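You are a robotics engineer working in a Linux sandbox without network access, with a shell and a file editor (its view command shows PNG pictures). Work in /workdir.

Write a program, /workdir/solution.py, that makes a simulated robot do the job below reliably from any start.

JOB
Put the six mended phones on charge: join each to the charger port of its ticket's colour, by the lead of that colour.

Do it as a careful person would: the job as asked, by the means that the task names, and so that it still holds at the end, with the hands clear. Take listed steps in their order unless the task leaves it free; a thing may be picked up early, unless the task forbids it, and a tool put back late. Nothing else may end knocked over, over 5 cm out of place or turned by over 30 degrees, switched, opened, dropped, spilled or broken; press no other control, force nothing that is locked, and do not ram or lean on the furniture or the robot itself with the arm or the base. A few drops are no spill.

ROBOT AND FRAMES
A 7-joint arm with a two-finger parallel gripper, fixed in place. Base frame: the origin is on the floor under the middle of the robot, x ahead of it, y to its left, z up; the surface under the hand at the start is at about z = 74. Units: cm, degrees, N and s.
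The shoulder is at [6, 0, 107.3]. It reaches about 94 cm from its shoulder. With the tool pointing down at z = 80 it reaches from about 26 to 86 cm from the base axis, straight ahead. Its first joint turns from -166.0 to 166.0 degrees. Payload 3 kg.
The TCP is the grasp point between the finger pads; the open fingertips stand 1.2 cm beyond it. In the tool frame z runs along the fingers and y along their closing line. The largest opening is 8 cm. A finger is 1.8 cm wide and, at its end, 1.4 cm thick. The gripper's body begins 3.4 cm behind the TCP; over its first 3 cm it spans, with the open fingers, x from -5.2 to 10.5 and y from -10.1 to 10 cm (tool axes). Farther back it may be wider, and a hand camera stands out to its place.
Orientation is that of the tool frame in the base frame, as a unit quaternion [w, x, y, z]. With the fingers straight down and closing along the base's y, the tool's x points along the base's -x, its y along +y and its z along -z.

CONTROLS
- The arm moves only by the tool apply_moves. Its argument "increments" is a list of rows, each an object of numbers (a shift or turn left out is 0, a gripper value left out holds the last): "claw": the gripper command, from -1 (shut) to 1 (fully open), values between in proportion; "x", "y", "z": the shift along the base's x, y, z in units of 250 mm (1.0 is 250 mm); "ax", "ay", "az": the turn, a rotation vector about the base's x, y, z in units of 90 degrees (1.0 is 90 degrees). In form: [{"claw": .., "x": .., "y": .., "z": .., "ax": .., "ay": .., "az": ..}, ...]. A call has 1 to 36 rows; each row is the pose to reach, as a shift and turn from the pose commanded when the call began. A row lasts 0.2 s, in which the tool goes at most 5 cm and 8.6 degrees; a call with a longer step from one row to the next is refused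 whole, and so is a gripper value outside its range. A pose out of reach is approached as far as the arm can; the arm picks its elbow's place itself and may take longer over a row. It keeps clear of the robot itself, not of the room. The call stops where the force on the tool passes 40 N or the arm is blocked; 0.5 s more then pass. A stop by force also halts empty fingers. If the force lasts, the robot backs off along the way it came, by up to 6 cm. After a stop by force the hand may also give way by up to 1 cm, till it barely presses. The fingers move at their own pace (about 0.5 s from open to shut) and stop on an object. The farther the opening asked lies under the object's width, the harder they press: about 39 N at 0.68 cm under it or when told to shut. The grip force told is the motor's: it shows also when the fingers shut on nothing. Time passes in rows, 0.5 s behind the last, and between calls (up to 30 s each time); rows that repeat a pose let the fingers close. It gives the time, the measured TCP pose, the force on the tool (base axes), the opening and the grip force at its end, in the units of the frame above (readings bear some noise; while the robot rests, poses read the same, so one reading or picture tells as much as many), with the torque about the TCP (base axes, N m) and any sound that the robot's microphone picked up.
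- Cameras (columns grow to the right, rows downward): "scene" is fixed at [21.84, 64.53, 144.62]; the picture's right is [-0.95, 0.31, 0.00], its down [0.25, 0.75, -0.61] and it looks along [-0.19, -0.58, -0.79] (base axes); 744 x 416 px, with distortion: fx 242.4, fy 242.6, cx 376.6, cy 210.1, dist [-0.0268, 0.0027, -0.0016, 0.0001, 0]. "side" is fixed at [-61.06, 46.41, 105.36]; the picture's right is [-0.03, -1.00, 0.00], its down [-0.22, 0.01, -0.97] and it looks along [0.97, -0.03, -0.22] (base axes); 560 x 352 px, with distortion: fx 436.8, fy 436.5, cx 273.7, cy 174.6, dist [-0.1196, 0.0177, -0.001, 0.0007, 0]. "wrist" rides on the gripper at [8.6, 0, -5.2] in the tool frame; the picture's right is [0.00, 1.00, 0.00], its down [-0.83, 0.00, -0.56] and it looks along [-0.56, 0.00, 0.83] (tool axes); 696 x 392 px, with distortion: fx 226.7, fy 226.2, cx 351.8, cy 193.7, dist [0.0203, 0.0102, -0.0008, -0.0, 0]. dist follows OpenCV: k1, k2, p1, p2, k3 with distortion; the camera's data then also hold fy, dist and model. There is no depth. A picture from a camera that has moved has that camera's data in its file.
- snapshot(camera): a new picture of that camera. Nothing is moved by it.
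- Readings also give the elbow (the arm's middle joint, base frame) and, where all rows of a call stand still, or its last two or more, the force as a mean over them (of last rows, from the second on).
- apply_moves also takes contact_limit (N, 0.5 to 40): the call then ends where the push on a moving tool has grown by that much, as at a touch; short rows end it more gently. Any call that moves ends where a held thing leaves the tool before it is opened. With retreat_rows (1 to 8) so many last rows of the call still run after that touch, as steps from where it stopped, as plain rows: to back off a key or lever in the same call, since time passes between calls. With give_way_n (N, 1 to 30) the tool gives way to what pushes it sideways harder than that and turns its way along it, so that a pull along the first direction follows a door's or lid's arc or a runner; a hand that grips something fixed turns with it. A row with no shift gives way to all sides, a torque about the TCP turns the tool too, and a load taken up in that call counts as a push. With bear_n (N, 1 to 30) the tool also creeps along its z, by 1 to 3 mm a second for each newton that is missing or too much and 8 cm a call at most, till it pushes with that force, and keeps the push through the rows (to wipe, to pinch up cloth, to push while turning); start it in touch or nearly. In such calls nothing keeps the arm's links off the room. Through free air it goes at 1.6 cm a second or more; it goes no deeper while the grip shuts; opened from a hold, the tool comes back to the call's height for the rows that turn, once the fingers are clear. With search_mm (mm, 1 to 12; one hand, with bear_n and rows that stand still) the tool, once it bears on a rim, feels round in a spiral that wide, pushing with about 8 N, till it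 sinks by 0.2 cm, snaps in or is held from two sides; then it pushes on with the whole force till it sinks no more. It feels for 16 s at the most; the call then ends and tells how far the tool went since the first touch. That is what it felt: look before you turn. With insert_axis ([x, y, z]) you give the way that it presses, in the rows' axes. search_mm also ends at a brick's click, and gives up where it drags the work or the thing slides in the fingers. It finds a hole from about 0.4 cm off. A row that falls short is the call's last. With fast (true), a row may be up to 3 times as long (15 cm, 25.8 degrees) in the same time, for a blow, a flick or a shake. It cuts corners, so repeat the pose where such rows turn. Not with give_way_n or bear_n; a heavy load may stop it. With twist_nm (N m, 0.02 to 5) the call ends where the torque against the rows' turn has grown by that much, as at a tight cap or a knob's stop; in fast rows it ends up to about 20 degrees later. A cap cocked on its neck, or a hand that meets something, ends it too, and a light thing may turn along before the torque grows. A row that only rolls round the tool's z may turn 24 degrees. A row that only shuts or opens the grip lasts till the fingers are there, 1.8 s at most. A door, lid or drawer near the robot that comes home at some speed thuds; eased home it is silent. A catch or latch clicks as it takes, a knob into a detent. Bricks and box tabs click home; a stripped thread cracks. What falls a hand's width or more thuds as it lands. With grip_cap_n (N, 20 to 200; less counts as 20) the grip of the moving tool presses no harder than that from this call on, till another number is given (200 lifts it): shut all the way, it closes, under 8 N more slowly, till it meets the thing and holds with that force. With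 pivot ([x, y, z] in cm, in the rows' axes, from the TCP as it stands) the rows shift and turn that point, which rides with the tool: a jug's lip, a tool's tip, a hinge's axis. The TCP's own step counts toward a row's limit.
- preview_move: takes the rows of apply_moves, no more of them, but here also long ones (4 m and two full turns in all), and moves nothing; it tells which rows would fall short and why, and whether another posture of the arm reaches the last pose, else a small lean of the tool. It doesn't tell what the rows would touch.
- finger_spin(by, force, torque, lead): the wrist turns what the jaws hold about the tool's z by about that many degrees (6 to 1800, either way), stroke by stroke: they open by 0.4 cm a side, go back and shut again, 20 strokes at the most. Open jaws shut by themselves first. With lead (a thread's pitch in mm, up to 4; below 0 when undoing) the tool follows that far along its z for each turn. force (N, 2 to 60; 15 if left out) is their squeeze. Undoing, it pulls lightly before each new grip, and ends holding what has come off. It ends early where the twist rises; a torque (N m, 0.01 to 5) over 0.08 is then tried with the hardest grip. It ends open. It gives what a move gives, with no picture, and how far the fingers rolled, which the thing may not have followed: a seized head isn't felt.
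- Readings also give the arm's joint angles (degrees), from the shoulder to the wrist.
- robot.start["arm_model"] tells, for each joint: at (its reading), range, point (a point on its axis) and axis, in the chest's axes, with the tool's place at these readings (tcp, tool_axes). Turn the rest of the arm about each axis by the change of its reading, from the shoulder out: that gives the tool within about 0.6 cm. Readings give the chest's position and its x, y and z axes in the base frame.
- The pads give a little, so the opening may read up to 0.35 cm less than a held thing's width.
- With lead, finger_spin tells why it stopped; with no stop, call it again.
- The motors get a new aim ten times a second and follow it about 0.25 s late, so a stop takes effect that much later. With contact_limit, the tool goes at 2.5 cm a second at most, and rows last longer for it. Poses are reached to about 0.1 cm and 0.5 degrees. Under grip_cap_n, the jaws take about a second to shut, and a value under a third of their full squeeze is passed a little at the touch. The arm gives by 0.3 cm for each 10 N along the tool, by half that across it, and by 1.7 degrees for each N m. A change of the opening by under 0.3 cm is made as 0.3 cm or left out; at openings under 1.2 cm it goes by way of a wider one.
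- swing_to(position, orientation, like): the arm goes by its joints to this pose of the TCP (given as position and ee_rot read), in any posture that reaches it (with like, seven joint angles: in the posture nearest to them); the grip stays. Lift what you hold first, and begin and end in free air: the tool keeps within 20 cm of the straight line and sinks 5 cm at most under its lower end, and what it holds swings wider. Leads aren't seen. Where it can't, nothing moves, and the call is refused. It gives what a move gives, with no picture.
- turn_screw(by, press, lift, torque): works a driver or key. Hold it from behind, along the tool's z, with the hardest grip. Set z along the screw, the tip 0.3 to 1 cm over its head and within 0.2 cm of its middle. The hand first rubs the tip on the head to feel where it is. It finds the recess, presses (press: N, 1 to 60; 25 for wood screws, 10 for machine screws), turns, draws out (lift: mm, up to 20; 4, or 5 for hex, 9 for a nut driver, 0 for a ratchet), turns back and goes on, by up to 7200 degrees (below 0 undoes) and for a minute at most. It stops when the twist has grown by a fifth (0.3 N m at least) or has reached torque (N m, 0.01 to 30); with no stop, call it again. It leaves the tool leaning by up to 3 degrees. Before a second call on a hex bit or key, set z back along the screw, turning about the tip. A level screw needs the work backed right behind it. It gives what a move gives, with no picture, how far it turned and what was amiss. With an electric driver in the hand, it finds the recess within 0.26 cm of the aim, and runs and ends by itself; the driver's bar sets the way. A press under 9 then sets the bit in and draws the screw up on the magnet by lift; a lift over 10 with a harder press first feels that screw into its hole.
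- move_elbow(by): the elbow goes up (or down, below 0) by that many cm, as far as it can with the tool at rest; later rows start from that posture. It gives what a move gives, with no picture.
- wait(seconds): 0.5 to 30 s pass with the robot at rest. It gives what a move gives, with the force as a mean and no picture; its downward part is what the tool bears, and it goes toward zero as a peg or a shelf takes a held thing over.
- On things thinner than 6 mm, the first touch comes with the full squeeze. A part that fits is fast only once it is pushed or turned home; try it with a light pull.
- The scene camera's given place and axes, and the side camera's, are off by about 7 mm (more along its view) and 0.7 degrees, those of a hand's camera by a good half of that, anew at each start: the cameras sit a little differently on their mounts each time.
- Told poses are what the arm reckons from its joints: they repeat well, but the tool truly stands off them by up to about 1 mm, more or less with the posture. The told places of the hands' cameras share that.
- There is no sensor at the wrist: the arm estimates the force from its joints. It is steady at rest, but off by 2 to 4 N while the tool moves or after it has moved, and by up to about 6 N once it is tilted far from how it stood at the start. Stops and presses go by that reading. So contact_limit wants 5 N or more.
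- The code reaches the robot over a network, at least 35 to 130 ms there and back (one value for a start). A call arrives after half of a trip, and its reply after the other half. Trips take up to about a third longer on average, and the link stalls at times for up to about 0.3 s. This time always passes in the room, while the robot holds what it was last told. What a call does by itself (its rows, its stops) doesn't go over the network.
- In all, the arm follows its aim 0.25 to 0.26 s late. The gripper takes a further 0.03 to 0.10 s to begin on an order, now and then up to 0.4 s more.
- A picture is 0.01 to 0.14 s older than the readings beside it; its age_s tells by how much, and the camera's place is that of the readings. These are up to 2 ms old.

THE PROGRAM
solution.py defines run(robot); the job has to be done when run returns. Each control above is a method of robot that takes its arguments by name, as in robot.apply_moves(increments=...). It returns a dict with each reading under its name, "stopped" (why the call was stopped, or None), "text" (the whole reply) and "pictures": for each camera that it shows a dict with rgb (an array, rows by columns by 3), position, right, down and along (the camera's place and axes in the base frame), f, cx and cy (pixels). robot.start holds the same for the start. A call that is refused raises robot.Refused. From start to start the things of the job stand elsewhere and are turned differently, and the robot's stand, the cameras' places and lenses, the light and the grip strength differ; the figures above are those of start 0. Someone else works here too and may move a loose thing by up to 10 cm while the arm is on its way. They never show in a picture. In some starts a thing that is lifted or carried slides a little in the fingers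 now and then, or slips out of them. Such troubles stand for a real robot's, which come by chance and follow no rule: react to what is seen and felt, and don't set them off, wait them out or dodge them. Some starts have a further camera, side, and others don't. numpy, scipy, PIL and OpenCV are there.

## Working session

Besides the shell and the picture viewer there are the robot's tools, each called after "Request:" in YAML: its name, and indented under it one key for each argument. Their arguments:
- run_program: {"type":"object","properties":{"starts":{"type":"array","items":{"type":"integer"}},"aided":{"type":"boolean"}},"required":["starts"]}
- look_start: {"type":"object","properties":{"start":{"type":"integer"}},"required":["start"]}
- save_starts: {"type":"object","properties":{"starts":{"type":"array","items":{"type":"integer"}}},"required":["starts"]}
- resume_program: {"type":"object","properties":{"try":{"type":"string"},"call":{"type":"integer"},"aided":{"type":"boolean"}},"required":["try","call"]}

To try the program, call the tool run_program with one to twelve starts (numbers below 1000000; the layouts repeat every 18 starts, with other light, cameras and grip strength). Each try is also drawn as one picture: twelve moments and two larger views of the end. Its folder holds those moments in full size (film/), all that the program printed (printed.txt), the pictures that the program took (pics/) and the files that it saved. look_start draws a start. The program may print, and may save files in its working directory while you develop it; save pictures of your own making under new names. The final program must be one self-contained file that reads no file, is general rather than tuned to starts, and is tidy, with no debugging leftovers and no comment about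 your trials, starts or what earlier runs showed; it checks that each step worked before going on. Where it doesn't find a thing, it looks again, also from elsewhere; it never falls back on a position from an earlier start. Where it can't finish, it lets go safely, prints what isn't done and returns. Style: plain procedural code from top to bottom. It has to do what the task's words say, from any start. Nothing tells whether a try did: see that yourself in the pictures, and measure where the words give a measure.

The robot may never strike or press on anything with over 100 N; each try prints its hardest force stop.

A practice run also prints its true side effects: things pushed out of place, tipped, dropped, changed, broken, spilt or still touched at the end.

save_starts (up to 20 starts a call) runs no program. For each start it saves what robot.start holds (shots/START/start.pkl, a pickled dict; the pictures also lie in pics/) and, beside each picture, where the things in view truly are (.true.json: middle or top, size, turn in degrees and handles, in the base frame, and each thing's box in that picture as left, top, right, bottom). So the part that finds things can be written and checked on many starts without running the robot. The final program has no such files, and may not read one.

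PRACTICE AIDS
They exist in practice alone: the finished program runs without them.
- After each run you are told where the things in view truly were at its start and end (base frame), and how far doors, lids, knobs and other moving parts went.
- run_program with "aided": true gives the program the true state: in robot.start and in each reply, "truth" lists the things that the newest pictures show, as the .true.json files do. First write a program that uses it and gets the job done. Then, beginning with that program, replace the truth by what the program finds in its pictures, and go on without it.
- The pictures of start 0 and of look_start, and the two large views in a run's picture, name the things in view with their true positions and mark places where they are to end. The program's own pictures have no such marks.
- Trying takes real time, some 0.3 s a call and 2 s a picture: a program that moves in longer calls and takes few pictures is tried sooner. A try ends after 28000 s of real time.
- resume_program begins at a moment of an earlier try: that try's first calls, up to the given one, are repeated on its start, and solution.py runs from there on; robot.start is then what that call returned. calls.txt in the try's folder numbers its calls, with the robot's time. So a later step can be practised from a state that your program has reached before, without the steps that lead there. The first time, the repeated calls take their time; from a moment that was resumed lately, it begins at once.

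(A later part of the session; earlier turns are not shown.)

Request:
run_program:
  starts: [6042,6089,6039,6017,6032,6077,6001,6096,6091,6005,6076,6061]

```text
start 6042: the program ran to its end; ended at 1615 s after 1194 calls; force stops 0; side effects: none; picture: runs/055_start6042/film.png
truly, at the start (base frame, cm): yellow lead middle [40.0, 8.6, 74.2]; wide yellow plug middle [52.2, 6.7, 74.4], turned -111.0 degrees; slim yellow plug middle [50.3, 1.8, 74.3], turned -111.0 degrees; red lead middle [30.2, 33.2, 74.2]; wide red plug middle [41.9, 28.9, 74.4], turned -122.0 degrees; slim red plug middle [39.1, 24.5, 74.3], turned -122.0 degrees; green lead middle [32.1, -16.9, 74.2]; wide green plug middle [43.2, -11.5, 74.4], turned -76.0 degrees; slim green plug middle [44.5, -16.5, 74.3], turned -76.0 degrees; purple lead middle [36.4, 21.3, 74.2]; wide purple plug middle [47.6, 15.9, 74.4], turned -128.0 degrees; slim purple plug middle [44.4, 11.8, 74.3], turned -128.0 degrees; orange lead middle [35.9, -38.5, 74.2]; wide orange plug middle [46.2, -31.5, 74.4], turned -68.0 degrees; slim orange plug middle [48.1, -36.3, 74.3], turned -68.0 degrees; blue lead middle [38.0, -6.6, 74.2]
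truly, at the end (base frame, cm): yellow lead middle [47.6, 16.8, 76.1]; wide yellow plug middle [55.2, 1.5, 76.4], turned -90.0 degrees; slim yellow plug middle [55.3, 32.2, 76.6], turned -89.0 degrees; red lead middle [45.0, 16.0, 75.1]; wide red plug middle [55.2, 7.8, 76.4], turned -92.0 degrees; slim red plug middle [55.3, 23.6, 76.6], turned -89.0 degrees; green lead middle [45.1, 7.3, 75.1]; wide green plug middle [55.2, -1.4, 76.4], turned -94.0 degrees; slim green plug middle [55.3, 15.0, 76.6], turned -89.0 degrees; purple lead middle [43.3, -12.4, 75.1]; wide purple plug middle [55.2, -7.8, 76.4], turned -87.0 degrees; slim purple plug middle [55.3, -15.0, 76.6], turned -90.0 degrees; orange lead middle [45.5, -9.5, 75.1]; wide orange plug middle [55.2, 4.6, 76.4], turned -87.0 degrees; slim orange plug middle [55.3, -23.6, 76.6], turned -91.0 degrees; blue lead middle [45.9, -17.4, 75.5]

start 6089: the program ran to its end; ended at 1401 s after 1112 calls; force stops 0; side effects: none; picture: runs/055_start6089/film.png
truly, at the start (base frame, cm): yellow lead middle [15.7, 47.5, 74.3]; wide yellow plug middle [25.9, 54.6, 74.4], turned -66.0 degrees; slim yellow plug middle [27.9, 49.9, 74.3], turned -67.0 degrees; red lead middle [-5.3, 60.4, 74.2]; wide red plug middle [3.3, 69.4, 74.4], turned -56.0 degrees; slim red plug middle [6.2, 65.1, 74.3], turned -56.0 degrees; green lead middle [26.6, 21.3, 74.2]; wide green plug middle [31.9, 32.6, 74.4], turned -36.0 degrees; slim green plug middle [35.9, 29.4, 74.3], turned -40.0 degrees; purple lead middle [11.8, 51.6, 74.3]; wide purple plug middle [13.4, 63.7, 74.4], turned -20.0 degrees; slim purple plug middle [18.3, 62.4, 74.3], turned -19.0 degrees; orange lead middle [43.1, 12.2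, 74.2]; wide orange plug middle [47.3, 23.9, 74.4], turned -32.0 degrees; slim orange plug middle [51.7, 21.1, 74.3], turned -32.0 degrees; blue lead middle [22.5, 31.0, 74.2]
truly, at the end (base frame, cm): yellow lead middle [14.2, 59.5, 76.1]; wide yellow plug middle [30.9, 54.3, 76.4], turned -45.0 degrees; slim yellow plug middle [9.2, 76.0, 76.6], turned -44.0 degrees; red lead middle [13.5, 57.2, 75.1]; wide red plug middle [26.5, 58.7, 76.4], turned -45.0 degrees; slim red plug middle [15.3, 70.0, 76.6], turned -45.0 degrees; green lead middle [20.4, 50.7, 75.3]; wide green plug middle [33.1, 52.0, 76.4], turned -41.0 degrees; slim green plug middle [21.4, 63.9, 76.6], turned -43.0 degrees; purple lead middle [32.3, 36.0, 75.1]; wide purple plug middle [37.5, 47.7, 76.4], turned -43.0 degrees; slim purple plug middle [42.6, 42.7, 76.6], turned -45.0 degrees; orange lead middle [31.8, 39.8, 75.1]; wide orange plug middle [28.7, 56.5, 76.5], turned -45.0 degrees; slim orange plug middle [48.7, 36.6, 76.6], turned -46.0 degrees; blue lead middle [38.2, 33.1, 75.3]

start 6039: the program ran to its end; ended at 2118 s after 1657 calls; force stops 0; side effects: none; picture: runs/055_start6039/film.png
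truly, at the start (base frame, cm): yellow lead middle [12.0, 41.5, 74.2]; wide yellow plug middle [22.2, 48.6, 74.4], turned -67.0 degrees; slim yellow plug middle [24.2, 43.8, 74.3], turned -67.0 degrees; red lead middle [-7.9, 66.8, 74.2]; wide red plug middle [2.9, 73.0, 74.4], turned -72.0 degrees; slim red plug middle [4.4, 68.0, 74.3], turned -72.0 degrees; green lead middle [30.2, 19.2, 74.4]; wide green plug middle [34.5, 31.3, 74.4], turned -33.0 degrees; slim green plug middle [39.2, 27.3, 74.3], turned -31.0 degrees; purple lead middle [1.2, 48.8, 74.2]; wide purple plug middle [7.8, 59.3, 74.4], turned -44.0 degrees; slim purple plug middle [11.5, 55.6, 74.3], turned -44.0 degrees; orange lead middle [30.8, 16.6, 74.3]; wide orange plug middle [40.9, 23.8, 74.5], turned -59.0 degrees; slim orange plug middle [42.9, 19.0, 74.3], turned -63.0 degrees; blue lead middle [28.9, 31.6, 74.2]
truly, at the end (base frame, cm): yellow lead middle [14.3, 59.5, 76.0]; wide yellow plug middle [30.9, 54.3, 76.4], turned -45.0 degrees; slim yellow plug middle [9.2, 76.0, 76.6], turned -44.0 degrees; red lead middle [13.4, 57.3, 75.1]; wide red plug middle [26.4, 58.7, 76.4], turned -47.0 degrees; slim red plug middle [15.3, 70.0, 76.6], turned -45.0 degrees; green lead middle [19.7, 51.0, 75.2]; wide green plug middle [33.0, 52.2, 76.4], turned -49.0 degrees; slim green plug middle [21.4, 63.9, 76.6], turned -45.0 degrees; purple lead middle [32.9, 35.6, 75.1]; wide purple plug middle [37.5, 47.7, 76.4], turned -43.0 degrees; slim purple plug middle [42.6, 42.7, 76.6], turned -45.0 degrees; orange lead middle [31.5, 40.2, 75.2]; wide orange plug middle [28.7, 56.5, 76.4], turned -45.0 degrees; slim orange plug middle [48.7, 36.6, 76.6], turned -46.0 degrees; blue lead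 middle [37.7, 33.9, 75.5]

start 6017: the program ran to its end; ended at 1340 s after 1018 calls; force stops 0; side effects: none; picture: runs/055_start6017/film.png
truly, at the start (base frame, cm): yellow lead middle [15.7, 47.5, 74.3]; wide yellow plug middle [25.9, 54.6, 74.4], turned -66.0 degrees; slim yellow plug middle [27.9, 49.8, 74.3], turned -67.0 degrees; red lead middle [-5.3, 60.4, 74.2]; wide red plug middle [3.3, 69.4, 74.4], turned -56.0 degrees; slim red plug middle [6.2, 65.1, 74.3], turned -56.0 degrees; green lead middle [26.6, 21.3, 74.2]; wide green plug middle [31.9, 32.6, 74.4], turned -36.0 degrees; slim green plug middle [35.9, 29.4, 74.3], turned -40.0 degrees; purple lead middle [11.8, 51.6, 74.3]; wide purple plug middle [13.4, 63.7, 74.4], turned -20.0 degrees; slim purple plug middle [18.4, 62.4, 74.3], turned -19.0 degrees; orange lead middle [43.1, 12.1, 74.2]; wide orange plug middle [47.3, 23.9, 74.4], turned -32.0 degrees; slim orange plug middle [51.7, 21.1, 74.3], turned -32.0 degrees; blue lead middle [22.5, 31.0, 74.2]
truly, at the end (base frame, cm): yellow lead middle [14.3, 59.4, 76.1]; wide yellow plug middle [30.9, 54.3, 76.4], turned -45.0 degrees; slim yellow plug middle [9.3, 76.0, 76.6], turned -44.0 degrees; red lead middle [13.6, 57.2, 75.1]; wide red plug middle [26.5, 58.7, 76.4], turned -46.0 degrees; slim red plug middle [15.4, 69.9, 76.6], turned -44.0 degrees; green lead middle [20.2, 50.8, 75.3]; wide green plug middle [33.1, 52.0, 76.4], turned -43.0 degrees; slim green plug middle [21.4, 63.9, 76.6], turned -45.0 degrees; purple lead middle [32.3, 36.1, 75.1]; wide purple plug middle [37.5, 47.7, 76.4], turned -44.0 degrees; slim purple plug middle [42.7, 42.6, 76.6], turned -45.0 degrees; orange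 lead middle [31.8, 39.8, 75.0]; wide orange plug middle [28.6, 56.5, 76.4], turned -47.0 degrees; slim orange plug middle [48.7, 36.6, 76.6], turned -46.0 degrees; blue lead middle [38.2, 33.1, 75.4]

start 6032: the program ran to its end; ended at 1454 s after 1203 calls; force stops 0; side effects: none; picture: runs/055_start6032/film.png
truly, at the start (base frame, cm): yellow lead middle [19.7, 44.1, 74.3]; wide yellow plug middle [19.8, 56.5, 74.4], turned -13.0 degrees; slim yellow plug middle [24.9, 55.4, 74.3], turned -11.0 degrees; red lead middle [-4.8, 66.0, 74.4]; wide red plug middle [-1.6, 77.5, 74.4], turned -35.0 degrees; slim red plug middle [3.6, 75.8, 74.3], turned -31.0 degrees; green lead middle [30.0, 31.3, 74.2]; wide green plug middle [37.3, 41.4, 74.4], turned -48.0 degrees; slim green plug middle [40.7, 37.5, 74.3], turned -48.0 degrees; purple lead middle [-3.5, 61.4, 74.2]; wide purple plug middle [7.0, 68.6, 74.4], turned -67.0 degrees; slim purple plug middle [8.5, 63.6, 74.3], turned -65.0 degrees; orange lead middle [46.9, 16.1, 74.2]; wide orange plug middle [46.5, 28.6, 74.4], turned -10.0 degrees; slim orange plug middle [51.6, 27.6, 74.3], turned -10.0 degrees; blue lead middle [18.7, 41.5, 74.4]
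truly, at the end (base frame, cm): yellow lead middle [10.7, 63.1, 76.0]; wide yellow plug middle [27.3, 57.9, 76.4], turned -45.0 degrees; slim yellow plug middle [5.8, 79.5, 76.6], turned -44.0 degrees; red lead middle [9.8, 61.4, 75.0]; wide red plug middle [22.9, 62.3, 76.4], turned -46.0 degrees; slim red plug middle [11.8, 73.5, 76.6], turned -45.0 degrees; green lead middle [16.4, 55.0, 75.4]; wide green plug middle [29.6, 55.5, 76.4], turned -41.0 degrees; slim green plug middle [17.9, 67.4, 76.6], turned -45.0 degrees; purple lead middle [28.3, 40.0, 75.1]; wide purple plug middle [33.9, 51.3, 76.4], turned -46.0 degrees; slim purple plug middle [39.1, 46.2, 76.6], turned -44.0 degrees; orange lead middle [28.3, 43.2, 75.0]; wide orange plug middle [25.1, 60.0, 76.3], turned -45.0 degrees; slim orange plug middle [45.1, 40.2, 76.6], turned -46.0 degrees; blue lead middle [34.5, 36.8, 75.3]

start 6077: the program ran to its end; ended at 1471 s after 1185 calls; force stops 0; side effects: none; picture: runs/055_start6077/film.png
truly, at the start (base frame, cm): yellow lead middle [30.6, 44.0, 74.2]; wide yellow plug middle [32.9, 55.1, 74.4], turned -6.0 degrees; slim yellow plug middle [38.1, 54.5, 74.3], turned -6.0 degrees; red lead middle [6.3, 50.7, 74.0]; wide red plug middle [12.9, 61.2, 74.4], turned -44.0 degrees; slim red plug middle [16.6, 57.5, 74.3], turned -44.0 degrees; green lead middle [41.1, 24.4, 74.2]; wide green plug middle [45.8, 35.9, 74.4], turned -34.0 degrees; slim green plug middle [50.1, 32.9, 74.3], turned -34.0 degrees; purple lead middle [14.0, 57.4, 74.3]; wide purple plug middle [23.0, 66.6, 74.4], turned -68.0 degrees; slim purple plug middle [24.9, 61.7, 74.3], turned -68.0 degrees; orange lead middle [53.7, 21.1, 74.2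]; wide orange plug middle [61.4, 30.8, 74.4], turned -51.0 degrees; slim orange plug middle [64.7, 26.8, 74.3], turned -51.0 degrees; blue lead middle [32.1, 35.9, 74.2]
truly, at the end (base frame, cm): yellow lead middle [25.2, 63.0, 76.2]; wide yellow plug middle [41.5, 57.8, 76.4], turned -45.0 degrees; slim yellow plug middle [19.8, 79.6, 76.6], turned -44.0 degrees; red lead middle [24.2, 60.8, 75.2]; wide red plug middle [37.1, 62.3, 76.4], turned -46.0 degrees; slim red plug middle [25.9, 73.5, 76.6], turned -45.0 degrees; green lead middle [30.5, 54.7, 75.0]; wide green plug middle [43.7, 55.7, 76.3], turned -45.0 degrees; slim green plug middle [32.0, 67.4, 76.6], turned -44.0 degrees; purple lead middle [43.9, 38.9, 75.1]; wide purple plug middle [48.1, 51.2, 76.4], turned -43.0 degrees; slim purple plug middle [53.2, 46.3, 76.6], turned -45.0 degrees; orange lead middle [42.4, 43.3, 75.1]; wide orange plug middle [39.2, 60.1, 76.4], turned -48.0 degrees; slim orange plug middle [59.3, 40.2, 76.6], turned -46.0 degrees; blue lead middle [48.6, 36.8, 75.4]

start 6001: the program ran to its end; ended at 1491 s after 1287 calls; force stops 0; side effects: none; picture: runs/055_start6001/film.png
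truly, at the start (base frame, cm): yellow lead middle [19.7, 51.7, 74.2]; wide yellow plug middle [20.2, 64.2, 74.4], turned -14.0 degrees; slim yellow plug middle [25.2, 62.8, 74.3], turned -14.0 degrees; red lead middle [-3.8, 54.3, 74.1]; wide red plug middle [2.2, 65.4, 74.4], turned -40.0 degrees; slim red plug middle [5.6, 61.9, 74.4], turned -38.0 degrees; green lead middle [28.2, 31.3, 74.2]; wide green plug middle [34.0, 42.1, 74.4], turned -48.0 degrees; slim green plug middle [38.3, 38.9, 74.3], turned -42.0 degrees; purple lead middle [6.1, 63.7, 74.2]; wide purple plug middle [13.0, 74.0, 74.4], turned -45.0 degrees; slim purple plug middle [16.5, 70.2, 74.3], turned -45.0 degrees; orange lead middle [34.0, 18.1, 74.1]; wide orange plug middle [38.8, 29.6, 74.4], turned -34.0 degrees; slim orange plug middle [43.0, 26.7, 74.3], turned -34.0 degrees; blue lead middle [29.8, 40.0, 74.3]
truly, at the end (base frame, cm): yellow lead middle [14.2, 66.5, 76.0]; wide yellow plug middle [30.9, 61.4, 76.4], turned -45.0 degrees; slim yellow plug middle [9.2, 83.1, 76.6], turned -44.0 degrees; red lead middle [13.5, 64.4, 75.1]; wide red plug middle [26.5, 65.8, 76.4], turned -46.0 degrees; slim red plug middle [15.4, 77.0, 76.6], turned -45.0 degrees; green lead middle [21.1, 57.7, 75.4]; wide green plug middle [33.1, 59.2, 76.5], turned -45.0 degrees; slim green plug middle [21.4, 70.9, 76.6], turned -44.0 degrees; purple lead middle [32.8, 42.7, 75.0]; wide purple plug middle [37.5, 54.7, 76.4], turned -42.0 degrees; slim purple plug middle [42.7, 49.7, 76.6], turned -45.0 degrees; orange lead middle [31.9, 46.8, 74.9]; wide orange plug middle [28.6, 63.6, 76.4], turned -48.0 degrees; slim orange plug middle [48.7, 43.6, 76.6], turned -46.0 degrees; blue lead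 middle [38.7, 41.2, 76.4]

start 6096: the program ran to its end; ended at 2800 s after 2189 calls; force stops 2, the hardest at 52 N; side effects: none; picture: runs/055_start6096/film.png
truly, at the start (base frame, cm): yellow lead middle [40.0, 8.6, 74.2]; wide yellow plug middle [52.2, 6.7, 74.4], turned -111.0 degrees; slim yellow plug middle [50.3, 1.8, 74.3], turned -111.0 degrees; red lead middle [30.2, 33.2, 74.2]; wide red plug middle [41.9, 28.9, 74.4], turned -122.0 degrees; slim red plug middle [39.1, 24.5, 74.3], turned -122.0 degrees; green lead middle [32.1, -16.9, 74.2]; wide green plug middle [43.2, -11.5, 74.4], turned -76.0 degrees; slim green plug middle [44.5, -16.5, 74.3], turned -76.0 degrees; purple lead middle [36.4, 21.3, 74.2]; wide purple plug middle [47.6, 15.9, 74.4], turned -128.0 degrees; slim purple plug middle [44.4, 11.8, 74.3], turned -128.0 degrees; orange lead middle [35.9, -38.5, 74.2]; wide orange plug middle [46.2, -31.5, 74.4], turned -68.0 degrees; slim orange plug middle [48.1, -36.3, 74.3], turned -68.0 degrees; blue lead middle [38.0, -6.6, 74.2]
truly, at the end (base frame, cm): yellow lead middle [47.7, 16.9, 76.2]; wide yellow plug middle [55.2, 1.5, 76.4], turned -90.0 degrees; slim yellow plug middle [55.3, 32.2, 76.6], turned -89.0 degrees; red lead middle [45.0, 15.7, 75.0]; wide red plug middle [55.2, 7.8, 76.4], turned -93.0 degrees; slim red plug middle [55.3, 23.6, 76.6], turned -89.0 degrees; green lead middle [45.2, 7.2, 75.2]; wide green plug middle [55.2, -1.6, 76.4], turned -90.0 degrees; slim green plug middle [55.3, 15.0, 76.6], turned -89.0 degrees; purple lead middle [43.7, -13.0, 75.0]; wide purple plug middle [55.2, -7.8, 76.4], turned -90.0 degrees; slim purple plug middle [55.3, -15.0, 76.5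], turned -90.0 degrees; orange lead middle [45.4, -9.6, 75.3]; wide orange plug middle [55.2, 4.6, 76.4], turned -90.0 degrees; slim orange plug middle [55.3, -23.5, 76.6], turned -91.0 degrees; blue lead middle [46.5, -17.0, 76.0]

start 6091: the program ran to its end; ended at 1427 s after 1288 calls; force stops 0; side effects: none; picture: runs/055_start6091/film.png
truly, at the start (base frame, cm): yellow lead middle [19.7, 51.7, 74.2]; wide yellow plug middle [20.1, 64.2, 74.4], turned -14.0 degrees; slim yellow plug middle [25.2, 62.8, 74.3], turned -14.0 degrees; red lead middle [-3.9, 54.3, 74.1]; wide red plug middle [2.1, 65.4, 74.4], turned -40.0 degrees; slim red plug middle [5.6, 61.9, 74.4], turned -38.0 degrees; green lead middle [28.2, 31.4, 74.2]; wide green plug middle [34.0, 42.2, 74.4], turned -48.0 degrees; slim green plug middle [38.3, 38.9, 74.3], turned -42.0 degrees; purple lead middle [6.0, 63.7, 74.2]; wide purple plug middle [13.0, 74.0, 74.4], turned -45.0 degrees; slim purple plug middle [16.5, 70.3, 74.3], turned -45.0 degrees; orange lead middle [34.0, 18.1, 74.1]; wide orange plug middle [38.7, 29.6, 74.4], turned -34.0 degrees; slim orange plug middle [43.0, 26.7, 74.3], turned -34.0 degrees; blue lead middle [29.8, 40.0, 74.3]
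truly, at the end (base frame, cm): yellow lead middle [14.2, 66.5, 76.0]; wide yellow plug middle [30.9, 61.4, 76.4], turned -45.0 degrees; slim yellow plug middle [9.2, 83.1, 76.6], turned -44.0 degrees; red lead middle [13.6, 64.3, 75.1]; wide red plug middle [26.5, 65.8, 76.4], turned -45.0 degrees; slim red plug middle [15.3, 77.0, 76.6], turned -44.0 degrees; green lead middle [19.9, 58.2, 75.3]; wide green plug middle [33.1, 59.1, 76.4], turned -42.0 degrees; slim green plug middle [21.4, 70.9, 76.6], turned -44.0 degrees; purple lead middle [31.6, 43.7, 75.1]; wide purple plug middle [37.5, 54.8, 76.4], turned -43.0 degrees; slim purple plug middle [42.6, 49.7, 76.6], turned -45.0 degrees; orange lead middle [31.8, 46.8, 75.0]; wide orange plug middle [28.7, 63.6, 76.3], turned -45.0 degrees; slim orange plug middle [48.7, 43.7, 76.6], turned -46.0 degrees; blue lead middle [38.1, 40.1, 75.3]

start 6005: the program ran to its end; ended at 1601 s after 1258 calls; force stops 1, the hardest at 40 N; side effects: none; picture: runs/055_start6005/film.png
truly, at the start (base frame, cm): yellow lead middle [30.6, 44.0, 74.2]; wide yellow plug middle [32.9, 55.1, 74.4], turned -6.0 degrees; slim yellow plug middle [38.1, 54.5, 74.3], turned -6.0 degrees; red lead middle [6.3, 50.7, 74.0]; wide red plug middle [12.9, 61.2, 74.4], turned -44.0 degrees; slim red plug middle [16.6, 57.5, 74.3], turned -44.0 degrees; green lead middle [41.1, 24.4, 74.2]; wide green plug middle [45.8, 35.9, 74.4], turned -34.0 degrees; slim green plug middle [50.1, 32.9, 74.3], turned -34.0 degrees; purple lead middle [14.0, 57.4, 74.3]; wide purple plug middle [23.0, 66.6, 74.4], turned -68.0 degrees; slim purple plug middle [24.9, 61.7, 74.3], turned -68.0 degrees; orange lead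 middle [53.7, 21.1, 74.2]; wide orange plug middle [61.4, 30.8, 74.4], turned -51.0 degrees; slim orange plug middle [64.7, 26.8, 74.3], turned -51.0 degrees; blue lead middle [32.1, 35.9, 74.2]
truly, at the end (base frame, cm): yellow lead middle [25.2, 63.1, 76.2]; wide yellow plug middle [41.5, 57.9, 76.4], turned -45.0 degrees; slim yellow plug middle [19.9, 79.6, 76.6], turned -44.0 degrees; red lead middle [24.2, 60.7, 75.1]; wide red plug middle [37.1, 62.3, 76.4], turned -45.0 degrees; slim red plug middle [25.9, 73.5, 76.6], turned -44.0 degrees; green lead middle [30.5, 54.8, 75.0]; wide green plug middle [43.7, 55.7, 76.4], turned -45.0 degrees; slim green plug middle [32.0, 67.4, 76.6], turned -43.0 degrees; purple lead middle [44.0, 38.8, 75.0]; wide purple plug middle [48.1, 51.2, 76.4], turned -41.0 degrees; slim purple plug middle [53.3, 46.1, 76.6], turned -45.0 degrees; orange lead middle [42.5, 43.2, 75.1]; wide orange plug middle [39.3, 60.0, 76.4], turned -45.0 degrees; slim orange plug middle [59.3, 40.2, 76.6], turned -46.0 degrees; blue lead middle [48.5, 36.8, 75.4]

start 6076: the program ran to its end; ended at 1481 s after 1204 calls; force stops 0; side effects: none; picture: runs/055_start6076/film.png
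truly, at the start (base frame, cm): yellow lead middle [38.2, 45.7, 74.3]; wide yellow plug middle [44.8, 56.1, 74.4], turned -41.0 degrees; slim yellow plug middle [48.5, 52.6, 74.3], turned -45.0 degrees; red lead middle [17.5, 59.7, 74.2]; wide red plug middle [24.3, 70.1, 74.4], turned -45.0 degrees; slim red plug middle [27.9, 66.4, 74.3], turned -45.0 degrees; green lead middle [48.2, 29.9, 74.2]; wide green plug middle [57.4, 38.1, 74.4], turned -60.0 degrees; slim green plug middle [60.0, 33.6, 74.3], turned -60.0 degrees; purple lead middle [32.7, 46.3, 74.3]; wide purple plug middle [33.2, 58.8, 74.4], turned -15.0 degrees; slim purple plug middle [37.9, 57.4, 74.4], turned -16.0 degrees; orange lead middle [56.3, 11.3, 74.2]; wide orange plug middle [57.5, 23.6, 74.4], turned -17.0 degrees; slim orange plug middle [62.4, 22.0, 74.3], turned -17.0 degrees; blue lead middle [37.9, 36.0, 74.2]
truly, at the end (base frame, cm): yellow lead middle [35.6, 59.4, 75.9]; wide yellow plug middle [52.1, 54.2, 76.4], turned -43.0 degrees; slim yellow plug middle [30.5, 76.0, 76.6], turned -44.0 degrees; red lead middle [34.8, 57.2, 75.1]; wide red plug middle [47.7, 58.7, 76.4], turned -45.0 degrees; slim red plug middle [36.6, 69.9, 76.6], turned -44.0 degrees; green lead middle [41.3, 50.8, 75.3]; wide green plug middle [54.3, 52.1, 76.4], turned -45.0 degrees; slim green plug middle [42.7, 63.8, 76.6], turned -43.0 degrees; purple lead middle [52.7, 36.8, 75.1]; wide purple plug middle [58.7, 47.7, 76.4], turned -42.0 degrees; slim purple plug middle [63.9, 42.7, 76.6], turned -45.0 degrees; orange lead middle [53.2, 39.5, 75.1]; wide orange plug middle [49.9, 56.5, 76.4], turned -44.0 degrees; slim orange plug middle [69.9, 36.6, 76.6], turned -45.0 degrees; blue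 lead middle [59.2, 33.2, 75.3]

start 6061: the program ran to its end; ended at 1409 s after 1126 calls; force stops 0; side effects: none; picture: runs/055_start6061/film.png
truly, at the start (base frame, cm): yellow lead middle [25.6, 39.1, 74.3]; wide yellow plug middle [29.6, 50.9, 74.4], turned -32.0 degrees; slim yellow plug middle [33.8, 48.2, 74.3], turned -31.0 degrees; red lead middle [5.4, 52.0, 74.2]; wide red plug middle [12.7, 62.0, 74.4], turned -48.0 degrees; slim red plug middle [16.2, 58.1, 74.3], turned -48.0 degrees; green lead middle [44.0, 25.1, 74.2]; wide green plug middle [48.6, 36.7, 74.4], turned -34.0 degrees; slim green plug middle [52.9, 33.8, 74.3], turned -34.0 degrees; purple lead middle [19.3, 48.9, 74.2]; wide purple plug middle [21.3, 61.2, 74.4], turned -21.0 degrees; slim purple plug middle [26.1, 59.3, 74.3], turned -21.0 degrees; orange lead middle [47.3, 16.4, 74.2]; wide orange plug middle [54.3, 26.7, 74.4], turned -47.0 degrees; slim orange plug middle [57.9, 22.9, 74.3], turned -47.0 degrees; blue lead middle [25.5, 38.1, 74.3]
truly, at the end (base frame, cm): yellow lead middle [21.4, 59.6, 76.1]; wide yellow plug middle [37.9, 54.3, 76.4], turned -45.0 degrees; slim yellow plug middle [16.3, 76.0, 76.6], turned -44.0 degrees; red lead middle [22.2, 56.4, 75.3]; wide red plug middle [33.5, 58.7, 76.4], turned -46.0 degrees; slim red plug middle [22.4, 69.9, 76.6], turned -43.0 degrees; green lead middle [26.0, 51.3, 75.8]; wide green plug middle [40.1, 52.1, 76.3], turned -45.0 degrees; slim green plug middle [28.5, 63.9, 76.6], turned -45.0 degrees; purple lead middle [38.6, 36.7, 75.1]; wide purple plug middle [44.6, 47.7, 76.4], turned -43.0 degrees; slim purple plug middle [49.7, 42.7, 76.6], turned -45.0 degrees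; orange lead middle [39.0, 39.6, 75.1]; wide orange plug middle [35.7, 56.5, 76.4], turned -44.0 degrees; slim orange plug middle [55.8, 36.6, 76.6], turned -45.0 degrees; blue lead middle [45.0, 33.3, 75.2]
```

```bash
cd /workdir; python t_end.py '055_*'; for r in 6096 6005; do echo == $r; cat runs/055_start$r/printed.txt; grep -n 'STOP' runs/055_start$r/log.txt | grep -v 'as much as was asked' | cut -c1-330; done; grep -E '^[0-9]|PULLED|put down|UNCLEAN|push False|no pinch|DRAW|drag \[|no drag|not there' runs/055_start6096/log.txt | cut -c1-80
```

```text
start6001  Sy+03/+1 Sr-06/+1 Sg-06/+1 Wr+06/-0 Wo+11/-1 Wy+08/+0 Wg+05/+0 Wb+05/+1 Wp+07/+3 Sp-04/+1 So-09/-0 Sb-07/+0
start6005  Sy-11/+1 Sr-09/+1 Sg-08/+1 Wr+07/+1 Wo+02/+1 Wy+07/+0 Wg+04/-0 Wb+06/+0 Wp+08/+4 Sp-04/+0 So-12/-0 Sb-06/-1
start6017  Sy-11/+1 Sr-05/+2 Sg-04/+1 Wr+02/-0 Wo+06/-2 Wy+02/+0 Wg+06/+2 Wb+02/+2 Wp+04/+2 Sp-04/+1 So-10/-0 Sb-07/+0
start6032  Sy-04/+2 Sr-03/+1 Sg-05/-0 Wr+06/-1 Wo+07/+1 Wy+06/+0 Wg+06/+4 Wb+04/+1 Wp+05/-0 Sp-04/+1 So-08/-0 Sb-04/-0
start6039  Sy-07/+1 Sr-06/+1 Sg-05/-0 Wr+03/-1 Wo+00/+1 Wy+05/-0 Wg+10/-3 Wb+04/+1 Wp+08/+3 Sp-02/+1 So-08/-1 Sb-06/-0
start6042  Sy-14/+1 Sr-11/+1 Sg-08/+1 Wr+06/-1 Wo+09/+3 Wy+06/+0 Wg+10/-3 Wb+07/+1 Wp+09/+3 Sp-06/+0 So-10/-1 Sb-09/+1
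start6061  Sy-11/+1 Sr-07/+1 Sg-07/+0 Wr+07/-1 Wo+11/+1 Wy+05/+0 Wg+07/+1 Wb+07/+1 Wp+07/+3 Sp-05/+1 So-10/+0 Sb-06/+1
start6076  Sy-10/+1 Sr-09/+1 Sg-07/+2 Wr+06/+0 Wo+09/+2 Wy+09/+3 Wg+06/+0 Wb+06/+1 Wp+08/+3 Sp-05/+1 So-09/-0 Sb-08/+0
start6077  Sy-08/+1 Sr-07/+1 Sg-06/+1 Wr+03/-0 Wo+10/-2 Wy+08/+0 Wg+07/+1 Wb+06/+1 Wp+07/+3 Sp-04/+0 So-11/-0 Sb-06/-1
start6089  Sy-10/+1 Sr-07/+1 Sg-05/+1 Wr+01/-0 Wo+02/-0 Wy+00/+0 Wg+08/+4 Wb+07/+2 Wp+07/+2 Sp-05/+1 So-09/-1 Sb-06/-1
start6091  Sy-04/+0 Sr-06/+1 Sg-05/+1 Wr+05/+0 Wo+07/+1 Wy+06/+0 Wg+07/+3 Wb+06/+3 Wp+06/+2 Sp-06/+1 So-09/-1 Sb-08/+0
start6096  Sy-10/+1 Sr-08/+1 Sg-06/+1 Wr+06/-2 Wo+02/+0 Wy+02/+0 Wg+01/-0 Wb+01/+1 Wp+07/+1 Sp-01/+1 So-10/-1 Sb-08/+0
== 6096
125:  STOP stopped in row 3: the force on the tool passed its limit at 44 N (the readings are from after the stop); the commanded pose is now the measured one [-16.77 -11.08   9.25] [-17.96 -15.65  11.63] [10.4  2.6 -6.7] [w122] [w123] [w124] [w125] [w126]
162:  STOP stopped in row 3: the force on the tool passed its limit at 52 N (the readings are from after the stop); the commanded pose is now the measured one [-15.47 -12.98   9.84] [-16.94 -20.78  14.  ] [ 8.4  9.2 -4.6] [w158] [w159] [w160] [w161] [w162]
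== 6005
151:  STOP stopped in row 2: the force on the tool passed its limit at 40 N (the readings are from after the stop); the commanded pose is now the measured one [-3.27 -1.47  1.59] [-2.24 -1.55  1.65] [-4.2 -1.   5.4]
0 LAY red 32.0 0.1 t 51.0 [w18] [w19]
1 slim red plug of 12 [-8.4 31.5  0.3] [0. 0. 0.] t 130.4 [w25] [w26]
2 wide red plug of 11 [-12.3  38.9   0.4] [40.  0.  0.] t 202.4 [w33] [w34]
3 LAY green 32.5 0.1 t 288.7 [w41] [w42]
4 slim green plug of 10 [-12.8  23.5   0.3] [-10.   0.   0.] t 371.8 [w48] [w49]
5 wide green plug of 9 [-10.4  31.    0.4] [40.  0.  0.] t 442.2 [w56] [w57]
6 wide orange plug of 8 [-10.3 -31.6   0.4] [20.  0.  0.] t 522.6 [w64] [w65]
7 slim orange plug of 7 [ -9.3 -26.8   0.3] [-70.   0.   0.] t 610.7 [w72] [w73]
8 LAY purple -32.5 0.1 t 696.1 [w80] [w81]
9 wide purple plug of 6 [ -9.5 -30.1   0.4] [0. 0. 0.] t 768.6 [w87] [w88]
10 slim purple plug of 5 [ -9.7 -36.4   0.3] [-60.   0.   0.] t 849.3 [w95] [w96
11 LAY blue -32.5 0.1 t 936.0 [w103] [w104]
12 wide blue plug of 3 [-12.2 -27.8   0.4] [10.  0.  0.] t 1011.2 [w110] [w111]
13 slim blue plug of 3 [ -9.5 -20.1   0.6] [-60.  -0.  90.] t 1096.5 [w118] [w11
  drag [-16.9 -10.4] [-4.  -0.2 -0. ] 2.3
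  PULLED wide purple plug 0 90
14 slim blue plug of 4 [ -9.7 -19.3   0.3] [-80.   0.   0.] t 1166.7 [w127] [w12
  drag [ -9.5 -12.7] [ 0.1  6.  -0. ] 1.5 [w131] [w132] [w133] [w134] [w135]
15 wide purple plug of 4 [-13.4 -11.9   0.4] [-20.   0.   0.] t 1236.5 [w136] [w
  drag [-22.9 -16.2] [ 1.  -3.9 -0. ] 1.8 [w140] [w141] [w142] [w143] [w144]
16 slim blue plug of 4 [ -9.6 -16.8   0.3] [-70.   0.   0.] t 1293.9 [w145] [w14
  drag [-9.8 -7.5] [-6.  -0.2 -0. ] 2.4 [w149] [w150] [w151] [w152] [w153]
17 wide purple plug of 4 [-11.7  -7.9   0.4] [30.  0.  0.] t 1369.9 [w154] [w155
  drag [-15.4 -10.1] [-2.9 -2.8 -0. ] 4.3
  PULLED slim orange plug 0 90
  PULLED wide orange plug 0 45
18 slim blue plug of 6 [-10.8 -18.    0.3] [-80.   0.   0.] t 1432.2 [w163] [w16
  drag [-10.1  -8.7] [ 1.2  5.9 -0. ] 3.9 [w167] [w168] [w169] [w170] [w171]
19 wide purple plug of 6 [-12.8  -6.    0.4] [40.  0.  0.] t 1500.2 [w172] [w173
20 LAY blue -16.6 0.1 t 1577.3 [w180] [w181]
  DRAW
21 slim blue plug of 5 [ -6.4 -14.6   0.3] [-50.   0.   0.] t 1640.3 [w187] [w18
  drag [-9.9 -7.9] [ 1.7  3.6 -0. ] 7.0
22 slim blue plug of 5 [ -6.6 -14.9   0.3] [-50.   0.   0.] t 1709.7 [w196] [w19
  drag [-10.1  -8. ] [ 1.5  3.7 -0. ] 7.1
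23 slim blue plug of 5 [ -7.1 -14.5   0.3] [-60.   0.   0.] t 1781.0 [w205] [w20
  drag [-9.8 -7.6] [ 2.   3.5 -0. ] 7.9 [w209] [w210] [w211] [w212] [w213]
24 LAY orange -32.0 0.1 t 1852.3 [w214] [w215]
25 wide orange plug of 5 [-10.6 -29.8   0.4] [-40.   0.   0.] t 1927.7 [w221] [w
26 slim orange plug of 4 [-11.7 -30.8   0.3] [-70.   0.   0.] t 2014.7 [w229] [w
27 LAY yellow 32.5 0.1 t 2098.3 [w237] [w238]
28 slim yellow plug of 3 [-8.9 33.7  0.3] [0. 0. 0.] t 2169.0 [w244] [w245]
29 wide yellow plug of 2 [-7.4 38.7  0.4] [10.  0.  0.] t 2231.1 [w252] [w253]
30 LAY blue -16.6 0.1 t 2314.9 [w260] [w261]
  DRAW [w262] [w263] [w264] [w265] [w266]
  PULLED wide blue plug 0 54
31 LAY blue -32.0 0.1 t 2375.2 [w267] [w268]
32 wide blue plug of 2 [-17.4 -23.8   0.4] [10.  0.  0.] t 2450.1 [w274] [w275]
33 slim blue plug of 1 [-12.  -28.3   0.3] [-80.   0.   0.] t 2536.3 [w282] [w28
  push False [-1.2  2.   1.1] [ 0.22  0.05 -0.21] 0.08:0.05:[3,1,-1] 0.23:0.03:[
  push False [-0.9  0.1  1.6] [ 0.22  0.04 -0.02] 0.04:0.1:[4,0,-1] 0.19:0.09:[7
  push False [-1.  -0.5  0.6] [ 0.25  0.07 -0.17] 0.11:-0.01:[4,0,-1] 0.26:-0.01
  push False [-0.5  0.5  0.9] [ 0.33  0.05 -0.24] 0.08:-0.01:[4,0,-1] 0.23:-0.01
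```

```bash
cd /workdir && cp old/final_045.py solution.py; sed -n '119,126p;156,163p' runs/055_start6096/log.txt | cut -c1-260; sed -n '146,153p' runs/055_start6005/log.txt | cut -c1-400; python - <<'E'
import cv2,numpy as np
ims=[]
for n in (121,122,123,157,158,159):
    im=cv2.imread(f'runs/055_start6096/w{n:03d}.png'); cv2.putText(im,str(n),(5,18),0,.6,(255,0,255),2); ims.append(im)
cv2.imwrite('v/a.png',np.vstack([np.hstack(ims[i:i+3]) for i in range(0,6,3)]))
E
```

```text
  UW -32 22
  inspect [ -9.49 -19.84   0.57] [-52.   4.  -4.] [0.59 0.52] 0.56 [1.11, 0.99, 0.88, 1.05, 1.09]
  plan {'cost': 18.06, 'hold': -0.91, 'opening': 2.12, 'entry': -0.91, 'gap': 2.12, 'side': 0.0, 'squeeze': 200.0, 'draw_back': -2.5} way 1.0 [w120] [w121]
  drag plans [14.5, 14.6, 14.6, 14.7, 15.5, 20.2, 23.0, 30.6, 32.5, 41.4, 43.3, 49.0, 54.4, 54.7, 60.0, 62.0, 62.0, 62.5, 64.7, 64.8] 16.1
  drag [-16.9 -10.4] [-4.  -0.2 -0. ] 2.3
  STOP stopped in row 6: the force on the tool changed by as much as was asked; the commanded pose now lies on the row's line, as far along as the tool got [-18.3  -10.53   0.3 ] [-20.88 -10.66   0.3 ] [2.2 0.8 1. ]
  STOP stopped in row 3: the force on the tool passed its limit at 44 N (the readings are from after the stop); the commanded pose is now the measured one [-16.77 -11.08   9.25] [-17.96 -15.65  11.63] [10.4  2.6 -6.7] [w122] [w123] [w124] [w125] [w126]
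  UW 30 -11
17 wide purple plug of 4 [-11.7  -7.9   0.4] [30.  0.  0.] t 1369.9 [w154] [w155]
  inspect [-11.84  -7.94   0.48] [24.  0. -2.] [0.79 0.83] 0.78 [1.62, 1.14, 1.59, 1.52, 1.64]
  plan {'cost': 13.59, 'hold': -0.8, 'opening': 2.13, 'entry': -2.25, 'gap': 2.13, 'side': 0.0, 'squeeze': 200.0, 'draw_back': -2.5} way 1.0 [w156] [w157]
  drag plans [1.0, 1.2, 1.2, 3.8, 4.0, 6.3, 6.9, 7.0, 8.0, 8.3, 10.2, 11.7, 14.0, 16.9, 20.2, 22.6, 27.8, 31.4, 33.8, 34.1] 11.6
  drag [-15.4 -10.1] [-2.9 -2.8 -0. ] 4.3
  STOP stopped in row 7: the force on the tool changed by as much as was asked; the commanded pose now lies on the row's line, as far along as the tool got [-16.88 -11.58   0.34] [-18.3  -12.91   0.3 ] [ 1.7  2.8 -0.1]
  STOP stopped in row 3: the force on the tool passed its limit at 52 N (the readings are from after the stop); the commanded pose is now the measured one [-15.47 -12.98   9.84] [-16.94 -20.78  14.  ] [ 8.4  9.2 -4.6] [w158] [w159] [w160] [w161] [w162]
  UW -29 23
  socket [ 0.03  0.03 -0.01] [0.79]
  SEAT wide yellow plug 0.07 [ 0. -0.  0.] [0.93] [w172]
  socket [ 0.01  0.04 -0.01] [0.79]
  SEAT wide green plug 0.15 [ 4. -0.  0.] [0.8]
  sleeve 0.44
  STOP stopped in row 2: the force on the tool passed its limit at 40 N (the readings are from after the stop); the commanded pose is now the measured one [-3.27 -1.47  1.59] [-2.24 -1.55  1.65] [-4.2 -1.   5.4]
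  push False [-0.6  0.4  2.1] [ 0.22  0.08 -0.06] 0.05:0.04:[6,0,-1] 0.2:0.05:[9,1,-3] 0.35:0.03:[13,1,-3] 0.5:-0.02:[17,2,-6] 0.65:-0.11:[18,0,-7] 0.8:-0.22:[20,2,-6] 0.95:-0.22:[27,2,-8] 1.1:-0.22:[30,3,-9] 1.25:-0.22:[4,1,-3] [w173]
  socket [ 0.04  0.01 -0.03] [0.76]
```

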